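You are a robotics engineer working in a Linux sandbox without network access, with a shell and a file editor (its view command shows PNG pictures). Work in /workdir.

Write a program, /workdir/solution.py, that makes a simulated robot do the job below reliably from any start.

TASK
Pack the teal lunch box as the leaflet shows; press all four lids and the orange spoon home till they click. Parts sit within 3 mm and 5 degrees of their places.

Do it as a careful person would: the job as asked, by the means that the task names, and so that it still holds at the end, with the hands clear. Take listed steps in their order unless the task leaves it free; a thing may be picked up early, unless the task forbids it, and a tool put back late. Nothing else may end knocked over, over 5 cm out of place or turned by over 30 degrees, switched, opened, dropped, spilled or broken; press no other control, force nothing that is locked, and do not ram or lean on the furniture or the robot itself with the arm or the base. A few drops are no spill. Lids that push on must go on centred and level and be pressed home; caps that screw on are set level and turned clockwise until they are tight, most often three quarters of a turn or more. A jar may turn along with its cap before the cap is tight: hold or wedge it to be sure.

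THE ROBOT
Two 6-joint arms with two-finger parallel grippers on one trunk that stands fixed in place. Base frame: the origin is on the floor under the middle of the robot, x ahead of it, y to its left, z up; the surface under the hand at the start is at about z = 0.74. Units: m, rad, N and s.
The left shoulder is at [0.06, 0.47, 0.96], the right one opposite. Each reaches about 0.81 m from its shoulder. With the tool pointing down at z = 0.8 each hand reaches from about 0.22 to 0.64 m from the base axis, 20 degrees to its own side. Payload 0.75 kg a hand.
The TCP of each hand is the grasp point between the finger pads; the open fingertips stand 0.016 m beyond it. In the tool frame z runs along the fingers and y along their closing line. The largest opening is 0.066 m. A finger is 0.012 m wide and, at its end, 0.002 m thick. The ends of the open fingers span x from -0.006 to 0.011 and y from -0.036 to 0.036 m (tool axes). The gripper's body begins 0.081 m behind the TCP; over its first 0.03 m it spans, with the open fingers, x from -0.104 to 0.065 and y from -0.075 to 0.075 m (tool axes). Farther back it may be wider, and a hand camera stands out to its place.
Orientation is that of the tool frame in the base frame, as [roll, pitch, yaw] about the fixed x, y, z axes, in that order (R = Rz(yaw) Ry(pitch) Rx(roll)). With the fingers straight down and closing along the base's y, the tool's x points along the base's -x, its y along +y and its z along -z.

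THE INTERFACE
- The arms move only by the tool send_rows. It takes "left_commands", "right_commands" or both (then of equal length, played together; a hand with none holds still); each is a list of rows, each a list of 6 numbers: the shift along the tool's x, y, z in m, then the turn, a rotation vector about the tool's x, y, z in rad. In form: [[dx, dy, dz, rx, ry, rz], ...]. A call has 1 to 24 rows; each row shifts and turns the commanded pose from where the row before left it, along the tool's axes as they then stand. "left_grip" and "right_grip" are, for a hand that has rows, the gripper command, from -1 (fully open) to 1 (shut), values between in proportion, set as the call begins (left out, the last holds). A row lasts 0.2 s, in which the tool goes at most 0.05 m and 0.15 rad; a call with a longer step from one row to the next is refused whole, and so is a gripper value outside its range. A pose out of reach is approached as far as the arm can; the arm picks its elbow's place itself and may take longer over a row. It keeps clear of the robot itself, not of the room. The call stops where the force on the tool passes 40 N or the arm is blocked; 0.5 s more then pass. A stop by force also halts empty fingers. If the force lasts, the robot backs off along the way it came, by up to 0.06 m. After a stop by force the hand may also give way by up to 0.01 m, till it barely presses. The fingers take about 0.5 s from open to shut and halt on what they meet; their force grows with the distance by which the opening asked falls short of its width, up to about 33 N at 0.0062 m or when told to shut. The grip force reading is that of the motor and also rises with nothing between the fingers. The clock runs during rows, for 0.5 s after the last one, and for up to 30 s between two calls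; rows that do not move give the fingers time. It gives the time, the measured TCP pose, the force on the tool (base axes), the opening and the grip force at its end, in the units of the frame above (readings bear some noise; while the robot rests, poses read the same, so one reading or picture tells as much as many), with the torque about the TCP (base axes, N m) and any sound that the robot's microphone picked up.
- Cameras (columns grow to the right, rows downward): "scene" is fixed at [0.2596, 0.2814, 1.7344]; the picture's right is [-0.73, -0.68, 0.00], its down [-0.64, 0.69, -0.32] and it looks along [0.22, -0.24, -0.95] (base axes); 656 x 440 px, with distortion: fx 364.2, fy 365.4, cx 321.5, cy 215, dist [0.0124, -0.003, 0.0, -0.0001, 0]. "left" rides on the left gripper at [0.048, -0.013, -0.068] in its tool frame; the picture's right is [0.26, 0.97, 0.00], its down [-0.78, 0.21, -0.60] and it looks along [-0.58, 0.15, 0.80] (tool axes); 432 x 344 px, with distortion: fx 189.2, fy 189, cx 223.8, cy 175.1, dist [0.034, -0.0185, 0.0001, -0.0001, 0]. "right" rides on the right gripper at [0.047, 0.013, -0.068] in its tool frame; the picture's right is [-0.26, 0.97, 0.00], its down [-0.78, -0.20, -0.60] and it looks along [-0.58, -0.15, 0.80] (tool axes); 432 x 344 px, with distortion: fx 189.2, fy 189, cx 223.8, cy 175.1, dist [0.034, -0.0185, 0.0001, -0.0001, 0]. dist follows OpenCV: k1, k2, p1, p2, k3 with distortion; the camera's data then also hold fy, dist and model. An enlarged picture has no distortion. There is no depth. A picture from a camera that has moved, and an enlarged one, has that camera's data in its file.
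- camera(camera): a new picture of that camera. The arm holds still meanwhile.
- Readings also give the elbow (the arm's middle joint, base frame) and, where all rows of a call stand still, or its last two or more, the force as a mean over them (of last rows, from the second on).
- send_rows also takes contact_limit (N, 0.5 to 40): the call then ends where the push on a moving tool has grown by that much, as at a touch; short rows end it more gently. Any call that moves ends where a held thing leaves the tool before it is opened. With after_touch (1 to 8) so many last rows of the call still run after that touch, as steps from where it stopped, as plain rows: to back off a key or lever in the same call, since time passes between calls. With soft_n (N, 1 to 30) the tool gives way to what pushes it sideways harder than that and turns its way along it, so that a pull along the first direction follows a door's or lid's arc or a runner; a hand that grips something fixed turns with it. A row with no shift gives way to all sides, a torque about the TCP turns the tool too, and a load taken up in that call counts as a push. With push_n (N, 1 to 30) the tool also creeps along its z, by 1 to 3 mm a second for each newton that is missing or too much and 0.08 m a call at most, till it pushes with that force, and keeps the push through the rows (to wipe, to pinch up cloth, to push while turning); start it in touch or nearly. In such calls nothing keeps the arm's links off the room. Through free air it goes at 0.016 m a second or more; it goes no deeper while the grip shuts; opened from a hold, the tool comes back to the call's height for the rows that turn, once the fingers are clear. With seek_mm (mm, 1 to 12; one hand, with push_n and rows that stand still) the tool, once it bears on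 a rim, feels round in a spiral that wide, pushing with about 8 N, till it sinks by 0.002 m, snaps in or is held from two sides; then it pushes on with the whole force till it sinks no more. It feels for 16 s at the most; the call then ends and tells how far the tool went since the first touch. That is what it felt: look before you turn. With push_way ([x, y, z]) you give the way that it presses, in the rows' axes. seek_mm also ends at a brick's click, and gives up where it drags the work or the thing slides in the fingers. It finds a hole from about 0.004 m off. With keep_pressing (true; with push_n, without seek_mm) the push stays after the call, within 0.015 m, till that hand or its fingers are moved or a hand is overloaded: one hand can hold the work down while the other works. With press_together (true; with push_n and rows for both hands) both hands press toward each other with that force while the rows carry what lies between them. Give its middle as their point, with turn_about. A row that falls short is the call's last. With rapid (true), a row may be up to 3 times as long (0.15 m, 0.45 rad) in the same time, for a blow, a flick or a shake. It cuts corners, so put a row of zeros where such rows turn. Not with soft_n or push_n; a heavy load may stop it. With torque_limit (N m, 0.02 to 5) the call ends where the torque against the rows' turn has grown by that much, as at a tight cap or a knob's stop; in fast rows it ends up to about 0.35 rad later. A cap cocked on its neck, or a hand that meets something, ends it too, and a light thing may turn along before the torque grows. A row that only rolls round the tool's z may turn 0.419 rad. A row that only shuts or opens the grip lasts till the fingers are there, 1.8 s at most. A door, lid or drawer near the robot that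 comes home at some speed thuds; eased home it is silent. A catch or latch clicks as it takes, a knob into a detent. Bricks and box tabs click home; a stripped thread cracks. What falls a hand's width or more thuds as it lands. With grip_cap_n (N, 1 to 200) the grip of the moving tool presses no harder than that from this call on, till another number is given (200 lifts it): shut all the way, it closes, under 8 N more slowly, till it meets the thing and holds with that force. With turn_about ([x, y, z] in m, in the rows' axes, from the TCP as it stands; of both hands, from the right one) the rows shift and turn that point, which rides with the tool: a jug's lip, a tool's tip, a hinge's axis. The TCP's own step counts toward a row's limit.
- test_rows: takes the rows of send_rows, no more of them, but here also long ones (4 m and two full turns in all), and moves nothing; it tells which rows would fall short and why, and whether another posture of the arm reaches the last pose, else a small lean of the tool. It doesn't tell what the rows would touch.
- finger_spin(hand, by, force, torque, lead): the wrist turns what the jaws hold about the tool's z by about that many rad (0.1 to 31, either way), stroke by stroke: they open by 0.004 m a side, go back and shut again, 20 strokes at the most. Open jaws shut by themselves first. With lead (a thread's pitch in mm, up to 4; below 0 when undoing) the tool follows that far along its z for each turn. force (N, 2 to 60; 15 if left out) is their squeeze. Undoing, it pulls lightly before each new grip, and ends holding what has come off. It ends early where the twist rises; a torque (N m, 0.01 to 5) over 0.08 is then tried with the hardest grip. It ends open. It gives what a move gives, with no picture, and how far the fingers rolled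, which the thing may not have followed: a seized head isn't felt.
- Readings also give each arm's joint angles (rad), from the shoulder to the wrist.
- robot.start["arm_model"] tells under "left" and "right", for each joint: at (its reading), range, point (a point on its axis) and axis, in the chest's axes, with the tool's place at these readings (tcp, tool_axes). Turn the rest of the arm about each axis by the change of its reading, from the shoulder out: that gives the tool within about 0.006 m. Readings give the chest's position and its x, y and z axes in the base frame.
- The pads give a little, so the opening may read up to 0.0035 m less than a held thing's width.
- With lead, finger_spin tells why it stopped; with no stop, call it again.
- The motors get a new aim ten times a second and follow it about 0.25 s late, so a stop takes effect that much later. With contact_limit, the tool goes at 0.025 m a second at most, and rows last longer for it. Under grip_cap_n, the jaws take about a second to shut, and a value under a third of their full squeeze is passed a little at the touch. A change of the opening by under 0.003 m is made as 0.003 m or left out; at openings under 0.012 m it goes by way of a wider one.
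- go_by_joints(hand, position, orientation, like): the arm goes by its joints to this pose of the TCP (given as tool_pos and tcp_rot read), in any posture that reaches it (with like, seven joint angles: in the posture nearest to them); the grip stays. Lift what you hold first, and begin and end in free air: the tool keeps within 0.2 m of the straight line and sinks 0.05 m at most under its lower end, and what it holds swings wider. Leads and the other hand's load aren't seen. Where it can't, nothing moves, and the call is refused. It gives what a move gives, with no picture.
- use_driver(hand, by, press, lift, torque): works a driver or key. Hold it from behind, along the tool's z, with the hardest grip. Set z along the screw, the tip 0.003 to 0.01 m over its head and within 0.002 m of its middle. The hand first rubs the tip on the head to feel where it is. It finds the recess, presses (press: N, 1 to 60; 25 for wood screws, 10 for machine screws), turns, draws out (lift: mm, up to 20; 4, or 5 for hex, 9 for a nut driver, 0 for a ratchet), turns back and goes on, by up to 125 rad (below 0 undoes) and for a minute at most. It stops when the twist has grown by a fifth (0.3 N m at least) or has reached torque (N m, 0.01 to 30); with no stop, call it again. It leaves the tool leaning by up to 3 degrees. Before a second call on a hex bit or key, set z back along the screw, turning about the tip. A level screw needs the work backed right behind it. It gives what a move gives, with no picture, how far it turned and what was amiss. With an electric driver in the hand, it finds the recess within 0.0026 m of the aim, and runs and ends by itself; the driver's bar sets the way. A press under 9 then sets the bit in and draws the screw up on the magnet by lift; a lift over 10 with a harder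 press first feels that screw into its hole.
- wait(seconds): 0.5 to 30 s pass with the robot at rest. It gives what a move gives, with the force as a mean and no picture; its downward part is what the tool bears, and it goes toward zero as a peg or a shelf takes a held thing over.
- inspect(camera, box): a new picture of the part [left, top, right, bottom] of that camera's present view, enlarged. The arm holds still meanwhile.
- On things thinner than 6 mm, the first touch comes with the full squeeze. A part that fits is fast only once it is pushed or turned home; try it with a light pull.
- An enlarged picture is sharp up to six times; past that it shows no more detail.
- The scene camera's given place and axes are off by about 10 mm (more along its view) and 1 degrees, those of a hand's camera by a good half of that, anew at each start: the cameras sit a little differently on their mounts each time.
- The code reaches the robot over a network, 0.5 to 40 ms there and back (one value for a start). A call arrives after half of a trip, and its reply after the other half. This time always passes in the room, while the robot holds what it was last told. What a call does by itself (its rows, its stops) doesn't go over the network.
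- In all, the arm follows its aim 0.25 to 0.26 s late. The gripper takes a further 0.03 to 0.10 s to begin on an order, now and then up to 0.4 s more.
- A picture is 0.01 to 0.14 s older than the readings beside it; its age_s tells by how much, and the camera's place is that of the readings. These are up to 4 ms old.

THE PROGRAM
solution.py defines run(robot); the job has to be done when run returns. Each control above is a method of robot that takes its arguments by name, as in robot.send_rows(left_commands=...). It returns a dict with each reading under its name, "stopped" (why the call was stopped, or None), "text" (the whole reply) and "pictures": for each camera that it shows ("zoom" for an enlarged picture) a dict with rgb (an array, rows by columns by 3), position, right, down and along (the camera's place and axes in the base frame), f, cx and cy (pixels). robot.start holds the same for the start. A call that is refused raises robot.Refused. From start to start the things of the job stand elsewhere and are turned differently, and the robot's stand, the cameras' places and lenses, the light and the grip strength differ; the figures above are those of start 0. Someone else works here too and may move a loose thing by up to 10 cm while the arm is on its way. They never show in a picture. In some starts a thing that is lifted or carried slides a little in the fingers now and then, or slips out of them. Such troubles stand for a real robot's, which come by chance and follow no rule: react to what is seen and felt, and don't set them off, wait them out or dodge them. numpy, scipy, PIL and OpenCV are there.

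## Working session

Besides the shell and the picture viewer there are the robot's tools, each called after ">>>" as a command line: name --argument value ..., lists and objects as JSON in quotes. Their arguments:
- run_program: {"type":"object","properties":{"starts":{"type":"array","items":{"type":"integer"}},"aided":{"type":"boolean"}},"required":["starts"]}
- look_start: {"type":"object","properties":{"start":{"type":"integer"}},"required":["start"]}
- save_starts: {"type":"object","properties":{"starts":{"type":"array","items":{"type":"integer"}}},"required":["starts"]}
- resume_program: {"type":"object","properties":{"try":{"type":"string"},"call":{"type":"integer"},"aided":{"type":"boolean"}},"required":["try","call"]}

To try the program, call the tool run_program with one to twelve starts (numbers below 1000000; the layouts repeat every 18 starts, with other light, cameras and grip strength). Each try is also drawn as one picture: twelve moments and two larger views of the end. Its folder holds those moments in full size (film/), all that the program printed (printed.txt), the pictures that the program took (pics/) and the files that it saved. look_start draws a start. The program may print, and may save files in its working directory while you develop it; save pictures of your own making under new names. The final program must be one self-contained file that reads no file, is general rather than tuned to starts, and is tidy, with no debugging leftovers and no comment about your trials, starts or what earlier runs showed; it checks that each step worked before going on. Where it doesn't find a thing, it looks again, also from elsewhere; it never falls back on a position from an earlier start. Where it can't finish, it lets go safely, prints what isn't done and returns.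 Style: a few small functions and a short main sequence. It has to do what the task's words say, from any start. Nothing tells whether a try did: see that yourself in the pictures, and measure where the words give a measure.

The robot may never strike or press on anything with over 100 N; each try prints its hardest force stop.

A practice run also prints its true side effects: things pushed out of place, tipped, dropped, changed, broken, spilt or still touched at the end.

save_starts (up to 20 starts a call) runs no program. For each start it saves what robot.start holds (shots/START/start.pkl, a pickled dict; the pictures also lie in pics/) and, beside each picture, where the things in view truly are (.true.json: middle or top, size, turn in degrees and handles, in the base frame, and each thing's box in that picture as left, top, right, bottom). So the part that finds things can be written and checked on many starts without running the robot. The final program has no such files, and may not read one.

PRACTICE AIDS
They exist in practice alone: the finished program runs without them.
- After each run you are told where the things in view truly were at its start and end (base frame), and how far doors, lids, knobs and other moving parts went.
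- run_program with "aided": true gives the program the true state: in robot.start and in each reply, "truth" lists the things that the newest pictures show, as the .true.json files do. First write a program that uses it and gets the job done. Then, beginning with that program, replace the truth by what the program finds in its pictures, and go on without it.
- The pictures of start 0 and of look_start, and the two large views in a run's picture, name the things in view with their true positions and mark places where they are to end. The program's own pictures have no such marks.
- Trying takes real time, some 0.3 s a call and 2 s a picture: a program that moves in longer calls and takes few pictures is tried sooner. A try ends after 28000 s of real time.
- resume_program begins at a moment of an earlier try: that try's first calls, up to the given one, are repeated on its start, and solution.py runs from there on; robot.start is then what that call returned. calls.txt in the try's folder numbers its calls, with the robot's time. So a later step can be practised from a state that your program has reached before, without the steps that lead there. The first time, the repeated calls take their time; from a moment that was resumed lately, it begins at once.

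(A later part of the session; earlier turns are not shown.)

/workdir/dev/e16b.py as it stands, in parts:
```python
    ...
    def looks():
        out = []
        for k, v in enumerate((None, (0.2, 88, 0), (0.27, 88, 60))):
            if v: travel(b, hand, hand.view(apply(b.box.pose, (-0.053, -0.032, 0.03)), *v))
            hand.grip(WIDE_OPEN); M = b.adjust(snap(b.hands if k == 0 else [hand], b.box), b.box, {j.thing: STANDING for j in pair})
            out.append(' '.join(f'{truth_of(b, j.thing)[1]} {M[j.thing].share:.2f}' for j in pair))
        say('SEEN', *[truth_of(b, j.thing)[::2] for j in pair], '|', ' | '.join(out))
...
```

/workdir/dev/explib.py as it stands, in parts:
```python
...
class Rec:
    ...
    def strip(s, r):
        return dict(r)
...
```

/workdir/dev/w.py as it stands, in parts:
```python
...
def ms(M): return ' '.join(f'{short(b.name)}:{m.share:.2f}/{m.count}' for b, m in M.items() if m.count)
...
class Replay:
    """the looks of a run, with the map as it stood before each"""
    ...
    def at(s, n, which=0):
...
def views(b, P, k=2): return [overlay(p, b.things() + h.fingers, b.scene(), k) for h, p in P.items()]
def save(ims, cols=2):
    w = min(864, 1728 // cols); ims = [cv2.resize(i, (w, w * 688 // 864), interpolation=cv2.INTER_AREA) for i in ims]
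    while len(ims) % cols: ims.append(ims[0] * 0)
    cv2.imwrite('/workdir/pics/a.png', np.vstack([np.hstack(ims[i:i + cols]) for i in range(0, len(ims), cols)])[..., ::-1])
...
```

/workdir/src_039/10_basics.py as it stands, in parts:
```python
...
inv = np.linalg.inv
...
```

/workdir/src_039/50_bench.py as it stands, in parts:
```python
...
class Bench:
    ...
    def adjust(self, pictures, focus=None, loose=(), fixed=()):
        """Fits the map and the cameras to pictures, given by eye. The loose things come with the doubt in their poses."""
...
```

```bash
cd /workdir; grep -n "fetch mandarin" runs/039_start137/log.txt; n=$(grep "fetch mandarin" runs/039_start137/log.txt | head -1 | sed 's/\[\([0-9]*\) .*/\1/'); ./lg 039_start137 $n $((n+62)) -v | grep -v "choose_seat" | cut -c1-230 | head -50; cat dev/drops.py
```

```text
577:[634 1102 1473] fetch mandarin
634 look l [2 0.1 -0.1 -0.3 -0.1 0.3] tealunbox:.61/85 bluicepac:.68/34
634 END blue ice pack [0.8 0 0] done true [23.2 -33.2 -3] yaw -90 tilt [0] map-true [-0.6 0.3 0.9]
634 choose_stand -> (array([332.6, -0.8]), -2, None) cpu 0.5
634 fetch mandarin
634 choose_grip -> ('[0 0 15.9] [-24 0 0]', '[-24 0 0]') cpu 0.1
635 grip l 65.9 -> 65.8 0.1
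637 swoop travel l [0.2 0.8 -0.1 0 -0.2 -0.6]
638 look l [-1.1 -3.5 0.8 -0.2 -0.1 -0.2] man:.78/54
640 swoop 2 [0.6 -1.9 -0.2 -1.1 -0.9 -0.2] dq [-7.6 -7.9 7.7]
641 look l [-0.3 -0.5 -0.7 0.1 -0.1 0] man:.80/62
643 swoop 2 [0.8 -0.7 0.5 -0.8 -0.7 0.1] dq [2.1 2.2 -1.4]
644 grip l 61 -> 60.8 0
646 lower True [0.6 0.5 0.5 0 0.1 0.2]
647 grip l 0 -> 47 4.7
648 deliver mandarin
650 swoop travel l [-1.8 0.9 -4.1 0.2 0.4 0.1]
652 look l [-0.6 -0.1 0.1 0 1.3 -0.1] r [-0.5 0.1 0.1 0 0.1 -0.1] tealunbox:.83/199 man:.73/87
652 in hand [10.9 0.2 31.1] [180 -23.6 180] in box [72.7 -31.6 84.2 0.1 1 -15.3] true [71.1 -31.5 75] yaw -30 tilt [1] map-true [1.9 -0.1 -1.2]
654 swoop 2 [-0.5 0.3 -0.6 0.1 -0.2 0.1] dq [-5.2 -3 5.4]
656 look l [0.1 -0.1 -0.3 -0.3 0 -0.1] r [-0.1 -0.1 0.1 0 0 0] tealunbox:.89/158 man:.84/87
656 in hand [10.8 0.3 31.1] [179.9 -22.9 180] in box [74.8 -32.5 59.4 -0.3 -0.8 -15] true [73.2 -32.5 50] yaw -30 tilt [0] map-true [1.4 0.1 -1]
658 swoop 2 [0 2 0.9 -2.5 -1.1 0.5] dq [3 -7.2 7.5]
659 swoop 1 [-0.6 0.5 -1.5 -2.4 -1.2 0.5] dq [0.4 -4.9 11.1]
661 look l [-0.1 0 -0.1 0 0 0] r [-0.1 0 0 0 0 0] tealunbox:.90/152 man:.83/89
661 in hand [10.5 0.3 31.4] [179.9 -22.4 180] in box [75.3 -32.8 58.7 -2.2 -2.1 -14.5] true [73.2 -32.5 50] yaw -29 tilt [2] map-true [1.5 0.5 -1.8]
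666 lower True [-1 0.5 -1.8 -0.3 -0.3 0.5]
668 look l [-0.2 -0.5 0.5 0.1 0 -0.4] r [0.1 0 -0.1 0 0 0] tealunbox:.83/154 man:.52/44
668 in hand [10.5 0.3 31.4] [179.9 -22.4 180] in box [74 -32.8 13 -0.2 -0.3 -14.9] true [72.2 -32.5 4] yaw -29 tilt [1] map-true [1.7 -0.2 -1.4]
670 swoop 2 [0.4 -0.7 0 -2 -1.5 -0.4] dq [-1.7 0.2 -6.3]
672 look l [-0.2 0.4 -0.6 -0.1 0.1 0.2] r [-0.1 -0.1 0 0 0 -0.1] tealunbox:.89/154 man:.86/89
672 in hand [10.4 0.3 31.4] [179.9 -21.8 179.9] in box [76 -33.3 59.7 -1.9 -2.3 -15.1] true [74.2 -32.4 51] yaw -30 tilt [1] map-true [1.2 -0.1 -1.7]
677 lower True [0.9 1.6 0.4 0.2 -0.8 -0.1]
679 look l [0 -0.1 0.6 0.3 -0.1 0.1] r [0 0 0 0 0 0] tealunbox:.82/153 man:.58/51
679 in hand [10.4 0.3 31.4] [179.9 -21.8 179.9] in box [76.4 -30.8 15.3 0.6 -0.8 -15] true [74.1 -31.4 6] yaw -30 tilt [1] map-true [2 0.5 -1.1]
681 swoop 2 [-0.3 -2 2.4 -2.8 -1.3 -0.3] dq [7.3 -9.4 -5]
683 swoop 2 [1.5 -0.4 -1.9 -2.4 -1.2 -0.1] dq [5.3 -7.3 -5.2]
684 swoop 1 [0.1 0.1 -0.9 -2.2 -1 0.1] dq [7.2 1.2 -3.1]
686 look l [0.4 0.3 -0.5 -0.1 0 0.1] r [-0.1 0 0.1 0 0 0] tealunbox:.90/158 man:.86/89
686 in hand [10.4 0.4 31.3] [179.9 -21.3 179.9] in box [76 -32.9 58.9 -2.2 -1.8 -14.8] true [74.2 -32.4 50] yaw -30 tilt [2] map-true [1.4 0.3 -1.5]
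691 lower True [0 -0.2 0.8 -0.3 -0.1 -0.1]
693 look l [-0.5 -0.3 0.4 -0.3 -0.1 -0.1] r [0.1 0 -0.2 0 0 0] tealunbox:.83/160 man:.50/50
693 in hand [10.4 0.4 31.3] [179.9 -21.3 179.9] in box [74.8 -33.1 15.5 -0.7 -0.2 -15.2] true [73.2 -33.5 6] yaw -30 tilt [2] map-true [1.5 0.6 -0.9]
694 grip l 53 -> 53 0.1
import pickle, glob, sys, numpy as np
def inbox(T, name):
    box = next((x for x in T if x['name'] == 'teal lunch box'), None)
    if not box: return []
    a = np.radians(box['yaw']); R = np.array([[np.cos(a), np.sin(a)], [-np.sin(a), np.cos(a)]])
    return [(np.r_[R @ (np.array(x['centre'][:2]) - box['centre'][:2]) * 1000, x['centre'][2] * 1000 - 762], x.get('tilt'), box['yaw']) for x in T if x['name'] == name]
for run in sys.argv[1:]:
  for d in sorted(glob.glob(f'/workdir/runs/{run}*/log.pkl')):
    L = pickle.load(open(d, 'rb'))
    for i, (n, kw, r, tag) in enumerate(L):
        if tag == 'foil burrito' and -0.5 < kw.get('left_grip', 9) < 0:
            b = [c for k in range(i - 1, i - 4, -1) for c in inbox(L[k][2].get('truth') or [], tag) if c[0][2] > 8]
            if not b or abs(b[0][0][0] + 53) > 10: continue
            a = [c for k in range(i + 3, min(i + 12, len(L))) if L[k][0] == 'inspect' for c in inbox(L[k][2].get('truth') or [], tag) if abs(c[0][1] - b[0][0][1]) < 12 and abs(c[0][0] - b[0][0][0]) < 12]
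            if not a: continue
            pr = next(L[k][2] for k in range(i - 1, 0, -1) if 'left_tool_pos' in L[k][2])
            g = next(k for k in range(i - 1, 0, -1) if L[k][1].get('left_grip') == 1)
            tp = np.array(L[g][2]['left_tool_pos'])
            def near(k): 
                c = [x for x in L[k][2].get('truth') or [] if x['name'] == tag]
                return min(c, key=lambda x: np.linalg.norm(tp[:2] - x['centre'][:2])).get('tilt') if c else None
            dp = (np.array(r['left_tool_pos']) - pr['left_tool_pos']) * 1000
            print(d.split('/')[-2], i, 'boxyaw', b[0][2], 'held', b[0][0].round(1), 'tilts', near(g - 4), near(g - 1), near(g), b[0][1], 'drop', (a[0][0] - b[0][0])[:2].round(1), 'w', round(pr['left_grip_width'] * 1000, 1), round(r['left_grip_width'] * 1000, 1), 'toolmove', dp.round(1))
```

```bash
cd /workdir; cat > dev/mand.py <<'EOF'
import re,glob,sys,numpy as np
name=sys.argv[1]; seat=np.array([float(x) for x in sys.argv[2:4]])
rows=[]
for f in sorted(glob.glob('/workdir/runs/03[4-9]_*/log.txt')+glob.glob('/workdir/runs/04*/log.txt')):
    on=False; looks=[]; grip=''
    for l in open(f):
        t=l.split('] ',1)[-1].strip()
        if t.startswith('choose_grip ->'): grip=t
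        if t.startswith('deliver'): on=name in t; looks=[]
        if not on: continue
        if t.startswith('in hand'): looks.append([float(x) for x in re.findall(r'-?\d+\.?\d*',re.sub(r'tilt \[.*?\]','',t))])
        if t.startswith('END') and looks:
            e=[float(x) for x in re.findall(r'-?\d+\.?\d*',re.sub(r'tilt \[.*?\]','',t))]
            lo=looks[-1]; hi=looks[-2]
            if len(lo)<19 or len(e)<10: continue
            yaw=np.radians(lo[11]); R=np.array([[np.cos(yaw),np.sin(yaw)],[-np.sin(yaw),np.cos(yaw)]])
            end=np.array(e[3:5])-seat; held=np.array(lo[12:14])-seat
            row=np.r_[lo[4],lo[11],R@hi[16:18],hi[18],R@lo[16:18],np.array(lo[6:8])-seat,lo[8],R@(end-held),end,np.hypot(*end),e[7:9]]; rows.append(row)
            print(f.split('/')[3][:13].ljust(13),'lean %3.0f yaw %4.0f | hi m-t(tool) %4.1f %4.1f %4.1f | lo %4.1f %4.1f | map err %4.1f %4.1f z %2.0f | drop(tool) %4.1f %4.1f | end %4.1f %4.1f = %.1f | m-t %4.1f %4.1f'%tuple(row))
rows=np.array(rows); np.set_printoptions(precision=1,suppress=True,linewidth=200); print(rows.mean(0)); print(rows.std(0))
EOF
python3 dev/mand.py mandarin 75.2 -32.5
```

```text
034_start54   lean -11 yaw  -15 | hi m-t(tool) -0.5 -0.2  0.7 | lo  0.9 -0.7 | map err  0.4 -0.8 z 12 | drop(tool)  0.0  0.0 | end -0.0  0.1 = 0.1 | m-t -0.0 -0.9
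034_start56   lean -10 yaw  -30 | hi m-t(tool) -0.6  0.8  0.1 | lo -0.6  0.7 | map err  0.8 -0.7 z 11 | drop(tool) -0.4  0.9 | end  1.0 -0.4 = 1.0 | m-t  0.1  0.1
034_start57   lean  -8 yaw  -30 | hi m-t(tool) -0.5  0.3 -0.1 | lo  1.0  1.8 | map err  1.0 -0.4 z 10 | drop(tool) -1.8 -0.8 | end -2.3 -1.3 = 2.7 | m-t -0.3  0.9
034_start57   lean  -8 yaw  -30 | hi m-t(tool) -0.5  0.3 -0.1 | lo  1.0  1.8 | map err  1.0 -0.4 z 10 | drop(tool) -1.8 -0.8 | end -2.3 -1.3 = 2.7 | m-t -0.3  0.9
034_start58   lean  -0 yaw   30 | hi m-t(tool)  0.2  0.2 -1.0 | lo  1.6 -0.0 | map err  1.3  0.1 z 13 | drop(tool)  0.7 -0.7 | end  1.0 -0.9 = 1.3 | m-t -1.1 -1.7
034_start58   lean  -0 yaw   30 | hi m-t(tool)  0.2  0.2 -1.0 | lo  1.6 -0.0 | map err  1.3  0.1 z 13 | drop(tool)  0.7 -0.7 | end  1.0 -0.9 = 1.3 | m-t -1.0 -0.5
034_start59   lean -11 yaw  -15 | hi m-t(tool) -0.7 -0.3  0.5 | lo  1.0 -0.3 | map err -0.8  0.4 z 12 | drop(tool) -0.3  1.0 | end -1.7  1.8 = 2.4 | m-t  0.2 -0.8
034_start61   lean -22 yaw  -30 | hi m-t(tool) -0.0  1.2 -0.2 | lo  0.2  0.9 | map err  0.5  1.2 z 15 | drop(tool)  0.0  0.0 | end -0.1  0.5 = 0.5 | m-t  0.8  1.7
034_start61   lean -22 yaw  -30 | hi m-t(tool) -0.0  1.2 -0.2 | lo  0.2  0.9 | map err  0.5  1.2 z 15 | drop(tool)  0.0  0.0 | end -0.1  0.5 = 0.5 | m-t  0.7  1.5
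034_start62   lean  -8 yaw  -30 | hi m-t(tool) -0.1  0.3  0.5 | lo  1.5  1.1 | map err  0.7 -0.1 z 13 | drop(tool) -1.3  0.4 | end -1.8  0.6 = 1.9 | m-t  0.4 -0.1
034_start64   lean   1 yaw  149 | hi m-t(tool)  0.4 -1.1  0.5 | lo  0.7 -1.1 | map err  0.1 -0.6 z 13 | drop(tool) -0.6 -1.3 | end  1.5 -1.2 = 1.9 | m-t -0.1  0.5
034_start67   lean -10 yaw  -31 | hi m-t(tool)  0.1  0.6  0.0 | lo -0.4  0.3 | map err  0.0 -0.5 z  9 | drop(tool) -0.5  0.8 | end -0.0  0.1 = 0.1 | m-t  0.8  0.4
034_start71   lean -23 yaw  -15 | hi m-t(tool)  0.4  0.6 -0.1 | lo  0.3  0.4 | map err -0.2  0.1 z 15 | drop(tool)  0.2 -1.0 | end -0.3 -1.1 = 1.2 | m-t -0.4  0.1
036_start73   lean  -9 yaw  -30 | hi m-t(tool) -0.5 -0.2 -0.1 | lo  0.4  0.6 | map err  1.1 -0.3 z 10 | drop(tool)  0.0  0.0 | end  0.3 -0.3 = 0.4 | m-t  0.5  0.2
036_start88   lean  -9 yaw  -30 | hi m-t(tool) -0.6 -0.4  0.3 | lo -0.1 -0.0 | map err  0.4 -1.0 z 10 | drop(tool) -1.3  0.6 | end -0.3  0.2 = 0.3 | m-t  0.7 -0.6
037_start100  lean   1 yaw  150 | hi m-t(tool) -0.1 -0.2  0.0 | lo  0.4  0.5 | map err  0.4  0.0 z 12 | drop(tool)  0.0  0.0 | end  1.1  0.4 = 1.1 | m-t -0.4 -0.3
037_start102  lean  -9 yaw  -15 | hi m-t(tool) -0.5  0.2  0.1 | lo  0.7 -0.0 | map err  0.4 -0.8 z  9 | drop(tool) -1.0 -0.3 | end -1.2 -0.5 = 1.3 | m-t  0.4 -0.1
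037_start103  lean  -9 yaw  -30 | hi m-t(tool)  0.6  0.2  0.8 | lo -0.2  0.4 | map err  0.7 -0.7 z 10 | drop(tool) -0.9 -0.4 | end -0.3 -0.8 = 0.9 | m-t  1.5  0.4
037_start105  lean   1 yaw  150 | hi m-t(tool)  0.9 -0.9 -0.1 | lo  0.5 -1.2 | map err -0.4 -0.3 z 13 | drop(tool)  0.4 -0.9 | end -0.2 -0.5 = 0.6 | m-t  0.1  0.7
037_start90   lean -12 yaw  -15 | hi m-t(tool)  0.3  0.7  1.0 | lo  0.0 -0.2 | map err  0.8 -0.9 z 13 | drop(tool)  0.0  0.0 | end  0.8 -0.5 = 0.9 | m-t -0.0 -0.2
037_start92   lean -10 yaw  -30 | hi m-t(tool) -0.1  0.9  0.1 | lo -0.5 -0.7 | map err -0.4 -0.7 z 12 | drop(tool) -0.8 -0.5 | end -0.7 -0.4 = 0.8 | m-t  0.8 -0.8
037_start93   lean -13 yaw  -30 | hi m-t(tool) -0.1  0.8 -0.2 | lo  0.4  1.2 | map err -0.5 -0.3 z 10 | drop(tool)  0.0  0.0 | end -1.3 -1.2 = 1.8 | m-t  0.8  0.8
037_start94   lean -12 yaw  -30 | hi m-t(tool) -0.4 -0.5 -0.9 | lo -0.6  0.2 | map err  0.5 -0.1 z 11 | drop(tool) -0.3  1.0 | end  1.5  0.4 = 1.6 | m-t -0.6 -0.5
037_start95   lean -11 yaw  -16 | hi m-t(tool)  0.1  0.5  0.6 | lo  0.0  1.1 | map err  0.6 -0.8 z 13 | drop(tool) -1.0 -0.3 | end -1.0 -1.9 = 2.2 | m-t  0.8  0.9
037_start98   lean -10 yaw  -30 | hi m-t(tool) -0.5  0.4  0.1 | lo -0.4  0.6 | map err  0.6 -0.3 z  9 | drop(tool)  0.0  0.0 | end  0.7 -0.9 = 1.1 | m-t -0.1  0.7
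037_start99   lean -12 yaw  -15 | hi m-t(tool)  0.6  0.8  0.4 | lo  0.8  1.8 | map err -0.6 -0.8 z 13 | drop(tool) -1.3  0.6 | end -3.0 -1.3 = 3.3 | m-t  1.8  0.3
038_start124  lean  -1 yaw   -0 | hi m-t(tool)  0.3  0.2 -0.3 | lo  0.6  0.1 | map err  0.9 -0.2 z 14 | drop(tool)  1.0 -0.2 | end  1.3 -0.6 = 1.4 | m-t -0.4 -0.7
038_start125  lean -22 yaw  -30 | hi m-t(tool)  0.4 -0.5  0.3 | lo  0.4 -0.4 | map err -0.5  0.4 z 14 | drop(tool)  0.5 -0.9 | end -0.8  0.2 = 0.8 | m-t -0.1  0.1
038_start126  lean -27 yaw  -15 | hi m-t(tool) -0.4  0.6  0.6 | lo  0.2 -0.3 | map err -0.5  0.1 z 16 | drop(tool)  1.3 -0.6 | end  0.6 -0.6 = 0.9 | m-t  0.1  0.2
038_start128  lean -11 yaw  -30 | hi m-t(tool) -0.1  0.2  0.5 | lo -0.2  0.9 | map err  0.5  0.4 z 12 | drop(tool)  0.0  0.0 | end  0.2 -0.5 = 0.5 | m-t  1.0  0.6
038_start129  lean -12 yaw  -30 | hi m-t(tool) -0.8  0.6  0.0 | lo  0.4  0.2 | map err  0.4 -0.1 z 10 | drop(tool)  0.0  0.0 | end  0.2 -0.2 = 0.3 | m-t  0.2  0.3
038_start130  lean -10 yaw  -30 | hi m-t(tool)  0.5  0.1  0.3 | lo  0.4 -0.1 | map err -0.5 -0.0 z 11 | drop(tool)  0.3 -0.9 | end -1.1 -0.2 = 1.1 | m-t  0.5  0.1
038_start131  lean -10 yaw  -30 | hi m-t(tool) -0.2 -0.4  0.6 | lo -0.3 -0.5 | map err -0.6 -1.3 z  9 | drop(tool)  0.0  0.0 | end  0.0 -0.9 = 0.9 | m-t -0.6 -0.3
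038_start132  lean -12 yaw  -15 | hi m-t(tool) -0.7  0.5  0.4 | lo  0.1  0.0 | map err  1.3 -0.3 z 13 | drop(tool) -1.3  0.5 | end -0.0  0.6 = 0.7 | m-t  0.9 -0.6
038_start133  lean -23 yaw  -30 | hi m-t(tool)  1.2 -0.3 -0.7 | lo  1.0 -0.5 | map err  0.0 -0.2 z 18 | drop(tool)  0.4 -0.9 | end -0.8 -0.1 = 0.8 | m-t  0.9 -0.4
038_start134  lean -10 yaw  -30 | hi m-t(tool) -0.9  1.5  0.7 | lo -0.4  0.5 | map err  0.1 -1.0 z 11 | drop(tool) -0.9 -0.5 | end -0.9 -1.4 = 1.7 | m-t  0.9  0.6
038_start135  lean  -9 yaw  -15 | hi m-t(tool) -0.7 -0.1  0.5 | lo  0.5  0.9 | map err  1.2  0.1 z 13 | drop(tool) -0.5  0.9 | end  0.1  0.5 = 0.5 | m-t  0.3 -0.5
039_start136  lean   0 yaw  150 | hi m-t(tool) -0.9 -0.6  0.1 | lo -0.7  0.4 | map err  0.7 -0.2 z 13 | drop(tool)  0.0  0.0 | end  0.2  0.5 = 0.6 | m-t  0.6 -0.7
039_start137  lean -21 yaw  -15 | hi m-t(tool)  1.2  0.7 -1.5 | lo  1.3  1.0 | map err -0.4 -0.6 z 15 | drop(tool) -0.3  1.0 | end -2.0  0.0 = 2.0 | m-t  0.1 -0.4
039_start139  lean -10 yaw  -30 | hi m-t(tool) -0.9  0.5  0.8 | lo -0.6  0.0 | map err -0.2 -0.2 z 11 | drop(tool) -0.5  0.9 | end  0.2  0.5 = 0.6 | m-t  0.3 -0.2
039_start140  lean   1 yaw  149 | hi m-t(tool) -0.4 -0.0  0.7 | lo  0.4 -0.5 | map err  1.4 -0.2 z 14 | drop(tool)  0.4 -0.9 | end  1.7  0.1 = 1.7 | m-t -0.2 -0.3
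039_start141  lean   2 yaw  150 | hi m-t(tool) -0.1 -0.9  0.0 | lo -0.1  0.1 | map err  0.6  0.1 z 13 | drop(tool)  0.0  0.0 | end  0.7  0.2 = 0.7 | m-t  0.2 -0.1
039_start142  lean   0 yaw   30 | hi m-t(tool)  1.5  1.2  0.4 | lo  1.1  1.6 | map err  0.7 -0.3 z 13 | drop(tool) -0.4  1.4 | end -0.6 -1.2 = 1.3 | m-t  1.2  0.5
039_start143  lean -10 yaw  -30 | hi m-t(tool)  0.3  0.7 -0.0 | lo  0.2  0.7 | map err -0.6  0.0 z 12 | drop(tool)  0.0  0.0 | end -1.2 -0.5 = 1.3 | m-t  0.3  0.6
039_start144  lean -10 yaw  -15 | hi m-t(tool) -0.8  0.4  0.0 | lo -0.6  0.5 | map err  0.3 -0.5 z 12 | drop(tool)  0.0  0.0 | end  0.7 -1.2 = 1.3 | m-t -0.1  0.6
039_start145  lean  -7 yaw  -30 | hi m-t(tool) -0.2 -0.4 -0.2 | lo  0.2  0.1 | map err  1.0  0.0 z 10 | drop(tool) -1.4  0.2 | end -0.2  0.9 = 0.9 | m-t  0.6 -0.1
039_start146  lean -11 yaw  -30 | hi m-t(tool) -0.8  0.3  0.5 | lo -0.3  0.4 | map err  1.2 -0.8 z 12 | drop(tool) -0.8 -0.6 | end  0.3 -1.3 = 1.4 | m-t  0.5  0.3
039_start147  lean -11 yaw  -31 | hi m-t(tool) -0.2 -0.4  0.9 | lo  0.4  0.0 | map err -0.2 -0.5 z 10 | drop(tool) -0.4  0.9 | end -0.1  0.5 = 0.5 | m-t  0.2 -0.6
[-9.9  0.5 -0.1  0.2  0.1  0.3  0.3  0.4 -0.3 12.  -0.3 -0.  -0.2 -0.3  1.2  0.3  0.1]
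[ 7.  58.4  0.6  0.6  0.5  0.6  0.7  0.6  0.5  2.   0.7  0.7  1.1  0.8  0.7  0.6  0.6]
```

```bash
cd /workdir; ./lg 039_start147 26 260 -v | grep -v "choose_seat\|swoop travel\|grip r 65" | cut -c1-200 | awk '!/ look /' | head -100
```

```text
29 seek -> True cpu 1.4
39 seek -> True cpu 6.8
41 choose_stand -> (array([532.8, 156.1]), -93, ('left', '[-112.5 -40 48] [0 0 90]', array([388.8, 140.1]), -81)) cpu 2.3
45 grip l 65.9 -> 66.1 0
52 swoop 4 [0.1 -0.4 0.2 -0.6 -1.3 0.1] dq [-2.2 -14.8 4]
54 grip l 20 -> 20.2 0.1
55 lower True [0.3 -0.8 -0.5 -0.3 -0.2 0.3]
56 grip l 0 -> 2.5 28.9
60 grip l 13 -> 13.7 0.1
62 find_again teal lunch box
67 seek -> True cpu 3.1
67 choose_stand -> (array([392.9, 145.2]), -77, None) cpu 1.7
67 fetch long divider
67 choose_grip -> ('[65 0 33.3] [-43 0 180]', '[-43 0 180]') cpu 0.1
73 swoop 2 [0 -0.1 0.5 -0.1 -0.8 -0.2] dq [-4 -6.4 2.8]
76 swoop 2 [-0.4 0.8 -1.3 0.5 -0.6 -0.1] dq [9.5 -3 -6.9]
77 grip r 20 -> 20.2 0.1
78 lower True [0 0.9 -1.4 0.5 0.1 0.1]
79 grip r 0 -> 2 28.7
80 deliver long divider
84 in hand [-21.8 -0.6 83.2] [-179.8 43.1 0.6] in box [-4.3 11.2 88.5 0.6 4 0.2] true [-3.3 8 83] yaw 1 tilt [4] map-true [0.6 1.1 -0.4]
86 swoop 2 [-0.1 1.3 0.3 0.4 -0.6 -0.2] dq [-4.3 -1.1 3.2]
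88 in hand [-21.5 -1 83.1] [-179.6 43.3 0.9] in box [1.7 13.4 67.8 0.7 -2 -0.3] true [-0.7 10.4 62] yaw 1 tilt [2] map-true [1.5 0.7 -0.1]
91 swoop 3 [0.4 0 -0.5 0.5 -0.3 -0.4] dq [7.6 -5.7 -6.9]
93 in hand [-20.9 -1.1 82.9] [-179.5 43.4 1.1] in box [2.3 12.9 64.9 0.5 -1.6 -0.3] true [0.3 10.2 59] yaw 1 tilt [1] map-true [1.4 0.5 0]
95 lower True [2.3 -1.6 0 0.1 -0.3 -0.3]
96 wriggle [5.3 0.8 4.7 0.1 -0.6 -0.4]
97 lower False [4 2.2 39.5 -0.9 -0.9 0.1]
99 in hand [-19.4 -0.8 83.2] [-179.9 44.5 1] in box [1.9 16.1 46.3 0.5 -2.2 0.3] true [-1 13.6 41] yaw 1 tilt [2] map-true [2 0.3 -0.7]
99 TROUBLE long divider: the long divider did not go down on to its seat
101 deliver long divider
105 in hand [-19 -1.1 83] [-179.4 44.8 1.2] in box [0 11.6 87.3 -0.2 1.5 -0.6] true [-1.1 8.5 82] yaw 0 tilt [2] map-true [1.7 1.2 -0.7]
107 swoop 2 [0.6 0.5 0.1 0.3 -0.8 -0.4] dq [-5.7 -5.7 2.9]
109 in hand [-18.5 -1.3 83.1] [-179.3 45 1.4] in box [2.5 13.8 67.2 0.8 -2.1 -0.4] true [-0.7 10.4 62] yaw 1 tilt [2] map-true [2.4 1 -0.7]
112 swoop 3 [-0.3 -0.7 -0.3 0.3 -0.2 -0.3] dq [4.2 -3.1 -3.8]
114 in hand [-18.4 -1.4 83] [-179.3 45.1 1.4] in box [2.6 12.1 65.5 0.2 -1.7 -0.4] true [0.1 9.2 60] yaw 1 tilt [1] map-true [1.8 0.8 -0.4]
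116 lower True [2.5 0.8 4.4 0.6 0 -0.1]
117 wriggle [1.3 3.3 5.8 0.3 0.3 0]
122 lower False [1.2 1.1 5.2 0.1 0.5 0.2]
124 in hand [-19.6 -1.8 82.5] [-179.4 46.1 1.5] in box [-1.9 14.5 15.2 -0.5 -0.7 -0.4] true [-2.9 9.9 25] yaw 1 tilt [14] map-true [0.7 2.8 -15.7]
124 SLID [-13.2 -0.1 -9.4 -0.3 -14 -0.2]
124 in hand [-32.4 -1.5 74.5] [-179.3 31.9 1.4] in box [-5 13.6 29.8 -0.3 13.4 -0.3] true [-2.9 9.9 25] yaw 1 tilt [14] map-true [3.2 1.8 -1.7]
124 TROUBLE long divider: the long divider has slid in the fingers
126 deliver long divider
130 in hand [-33.1 -1.6 76] [-179.3 31.9 1.4] in box [0.5 10.9 85.9 -1.2 1.3 0] true [-2.2 7.8 81] yaw 1 tilt [2] map-true [3.2 1.7 -1]
134 swoop 4 [1.1 1.6 -0.4 0.8 -0.4 0] dq [5.3 -1.4 -7]
136 in hand [-33.3 -1.6 76.1] [-179.4 32.1 1.4] in box [0.7 14 67.5 0.4 -1.7 0] true [-2.4 10.9 63] yaw 1 tilt [1] map-true [2.5 0.9 -1.4]
138 swoop 2 [1.6 0.7 0.7 0.3 -0.6 -0.4] dq [-5.6 -3.1 3.3]
139 swoop 1 [-0.8 0.9 -0.6 0.1 -0.2 -0.1] dq [-2.5 4 3.2]
140 swoop 1 [0.1 0.1 -0.5 0.1 -0.4 -0.4] dq [-5.7 -3.1 5]
142 in hand [-33.1 -1.6 76.2] [-179.4 32.2 1.4] in box [2.1 12.8 64.9 0.5 -2 -0.4] true [-1.7 9.7 60] yaw -0 tilt [1] map-true [3 0.9 -1]
144 lower True [2.7 -2.6 2.3 -0.2 -0.3 -0.5]
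145 wriggle [3.9 4.3 9.6 0.7 -0.6 -0.5]
146 lower False [2.7 6.1 47.9 -0.9 -0.9 -0.4]
148 in hand [-34.8 -1.9 74.8] [-179.2 30.2 1.7] in box [-3.5 16.6 52.6 0.7 0.9 -0.5] true [-6.1 12.8 48] yaw -0 tilt [2] map-true [2.9 1.4 -1.3]
148 TROUBLE long divider: the long divider did not go down on to its seat
150 put_back long divider
150 deliver long divider
154 in hand [-35.6 -1.6 75] [-179.7 29.2 1.5] in box [306.8 112 39.4 -1.9 0.5 -11.2] true [302.9 106.9 35] yaw -11 tilt [2] map-true [3.8 3.9 -1.4]
156 swoop 2 [-0.3 -0.2 -0.7 0.2 -1.5 0.2] dq [-2 -7.1 -6.3]
158 in hand [-36.3 -1.5 75] [-179.6 29.1 1.2] in box [306.8 113.7 25.2 2 -0.5 -10.1] true [302.9 106.9 20] yaw -10 tilt [2] map-true [3.3 4 -0.8]
160 swoop 2 [1.6 -0.3 -1.1 0.5 -1.1 -0.4] dq [3.9 -4.4 1.6]
161 swoop 1 [0.3 -0.1 -0.1 0.5 -1.1 -0.4] dq [4.3 -6.3 2]
163 in hand [-36.6 -1.4 75] [-179.6 29 1.2] in box [309.4 115 25.1 1.4 -0.2 -11.6] true [305.5 109.3 20] yaw -11 tilt [1] map-true [3.3 3.2 -0.9]
165 lower False [2.6 2.6 14.9 0.7 -0.9 -0.2]
167 in hand [-36.8 -1.3 74.7] [-179.8 29 1.2] in box [307.7 118.2 17 0.9 -0.1 -11.6] true [304.3 112.7 12] yaw -11 tilt [1] map-true [2.9 3.1 -0.9]
167 TROUBLE long divider: the long divider did not go down on to its seat
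168 deliver long divider
172 in hand [-36.6 -1.2 75.1] [-179.6 29.4 1] in box [-3.7 10.1 89.1 0.2 1.2 0.1] true [-5.3 7.5 84] yaw -0 tilt [1] map-true [2.1 0.5 -0.8]
174 swoop 2 [1.8 0.4 1.6 0.4 -0.6 -0.4] dq [-4.2 0.4 3.7]
176 in hand [-36.6 -1.3 75.4] [-179.7 29.4 1.1] in box [2.4 14.8 69.3 0.5 -1.7 -0.5] true [-0.2 11.4 65] yaw -0 tilt [2] map-true [2 1.2 -1.6]
177 swoop 1 [-1.6 -1 -2.5 -0.3 -0.1 -0.3] dq [-5.5 0.1 4.4]
178 swoop 1 [-0.3 -1.4 -1.1 -0.1 -0.1 -0.5] dq [-3.7 -3.1 4.2]
179 swoop 1 [0.4 0.8 0.6 0.1 -0.3 -0.2] dq [-3.7 5.3 4.1]
180 swoop 1 [-1.3 0.1 -1.3 -0.1 -0.1 -0.1] dq [-2.2 6.8 2.1]
182 in hand [-36 -1.4 75] [-179.6 29.8 1.2] in box [2.4 11.3 64.1 0.1 -2.4 -0.1] true [-1 8.5 59] yaw -0 tilt [2] map-true [2.3 0.8 -0.9]
184 swoop 2 [1.1 1.6 4.4 0.8 -0.6 -0.3] dq [3.6 -11 -5.5]
186 swoop 2 [-1.8 -3 -4.2 0 0.4 -0.2] dq [9.1 -7.2 -9.2]
188 swoop 2 [2.5 0.8 2.4 0.6 -0.7 -0.8] dq [-3.2 -17.7 2.7]
190 swoop 2 [0.3 0.2 -1.7 0.1 -0.3 -0.5] dq [-2.8 -9.1 2.2]
192 in hand [-35.9 -1.4 75.1] [-179.6 29.9 1.2] in box [2.2 13 63.6 0.3 -2 -0.5] true [-0.7 9.5 59] yaw -0 tilt [1] map-true [2.1 1.4 -1.3]
194 lower True [0.8 -3 -1.7 -0.5 0.1 -0.4]
195 wriggle [5.4 1.2 2.4 0.1 -0.4 -0.4]
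201 lower True [3 -0.7 3.9 -0.4 0 -0.1]
203 in hand [-35.8 -1 75.1] [-179.4 31.1 0.9] in box [1.8 18.4 6.5 0 -1.2 2] true [-0.8 15.5 2] yaw 3 tilt [1] map-true [2.2 0.9 -1.4]
203 TROUBLE long divider: the long divider did not go down on to its seat
205 deliver long divider
209 in hand [-35.5 -1.1 75.4] [-179.6 30.6 1] in box [0.4 9.7 87.3 -0.5 1.9 -0.4] true [-0.7 6.3 82] yaw 0 tilt [2] map-true [1.9 1.6 -0.6]
211 swoop 2 [0 0.4 2.2 0.3 -0.6 -0.1] dq [-5.5 3.1 1.9]
213 in hand [-35.2 -1.4 75.5] [-179.6 30.9 1.2] in box [2.7 13.1 70.1 0.5 -2.3 -0.3] true [-1.1 9.4 65] yaw 1 tilt [2] map-true [2.9 1.5 -0.8]
215 swoop 2 [-1.2 1 -1.4 0.4 -0.3 0.1] dq [3.1 -4.5 -6.8]
216 swoop 1 [0.5 -0.9 -1 0.3 -0.2 -0.2] dq [2.8 -3.1 -4.6]
217 swoop 1 [-0.6 0.2 1 0.6 -0.1 -0.1] dq [7.5 -3.1 -7.2]
219 in hand [-34.8 -1.4 75.7] [-179.5 30.8 1.2] in box [1.6 12.2 65.5 0.3 -1.4 -0.1] true [-1.3 8.4 61] yaw 1 tilt [1] map-true [2.3 1.6 -1.4]
221 lower True [3.3 -1.5 3.1 0.7 -0.2 -0.2]
222 wriggle [2.6 1 5.3 0.4 0.3 -0.3]
224 lower False [0 3.6 37.6 0.3 0 -0.2]
226 in hand [-38.5 -1.6 72] [-179.4 26.6 1.4] in box [-3.6 13 45.7 0 4.7 -0.3] true [-4.2 9.1 41] yaw 1 tilt [6] map-true [2.5 1.9 -1.3]
226 TROUBLE long divider: the long divider did not go down on to its seat
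228 deliver long divider
```

```bash
cd /workdir; ./lg 039_start147 86 116 -v | grep look | cut -c1-200;  ./p <<'EOF'
from w import *
R = Replay('039_start147')
ims=[]
for n in (114,142):
    b, jobs, P, focus, loose = R.at(n, -1)
    M = b.adjust(P, focus); print(ms(M))
    print(inv(b.box.pose) @ jobs[0].thing.pose)
    ims += views(b,P)
save(ims[:4])
EOF
```

```text
88 look l [-0.1 0.1 -0.1 0 0 0] r [0.4 -0.2 0.1 -0.1 0 0.1] tealunbox:.74/237 londiv:.85/113
93 look l [0.1 0 0 0 0 0] r [-0.2 0.1 0.3 0 -0.1 0.1] tealunbox:.73/242 londiv:.89/114
99 look l [0.1 -0.1 0 0 0 0] r [-0.3 -0.3 0.1 0 -0.2 0] tealunbox:.74/254 londiv:.91/106
105 look l [0 0 0.1 0 0 0] r [-0.2 0.6 -0.5 0.1 0.1 -0.1] tealunbox:.73/212 londiv:.86/108
109 look l [-0.1 0.1 -0.1 0 0 0] r [0.3 -0.4 -0.1 0 0.1 0] tealunbox:.74/251 londiv:.88/111
114 look l [0.1 -0.1 0 0 0 0] r [-0.1 0.1 0.4 0.1 0 0] tealunbox:.72/256 londiv:.87/114
tealunbox:0.72/255 lunboxlid:0.79/63 londiv:0.87/114 shodiv:0.18/18 greguapot:0.75/20 redsalpot:0.29/3 yelquepot:0.64/7 grepotlid:0.50/8 redpotlid:0.58/15 yelpotlid:0.33/2 foibur:0.00/1 bluicepac:0.56/5 man:0.33/5 oraspo:0.75/28 boa:0.67/17 tra:0.66/28 fin:0.71/27 fin:0.67/11
[[ 1.    0.01 -0.03  0.  ]
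 [-0.01  1.   -0.    0.01]
 [ 0.03  0.    1.    0.07]
 [ 0.    0.    0.    1.  ]]
tealunbox:0.74/234 lunboxlid:0.81/63 londiv:0.86/117 shodiv:0.14/17 greguapot:0.57/10 redpotlid:0.38/4 bluicepac:0.56/5 oraspo:0.80/31 boa:0.70/16 tra:0.75/28 fin:0.71/27 fin:0.59/13
[[ 1.    0.01 -0.04  0.  ]
 [-0.01  1.   -0.01  0.01]
 [ 0.04  0.01  1.    0.06]
 [ 0.    0.    0.    1.  ]]
```

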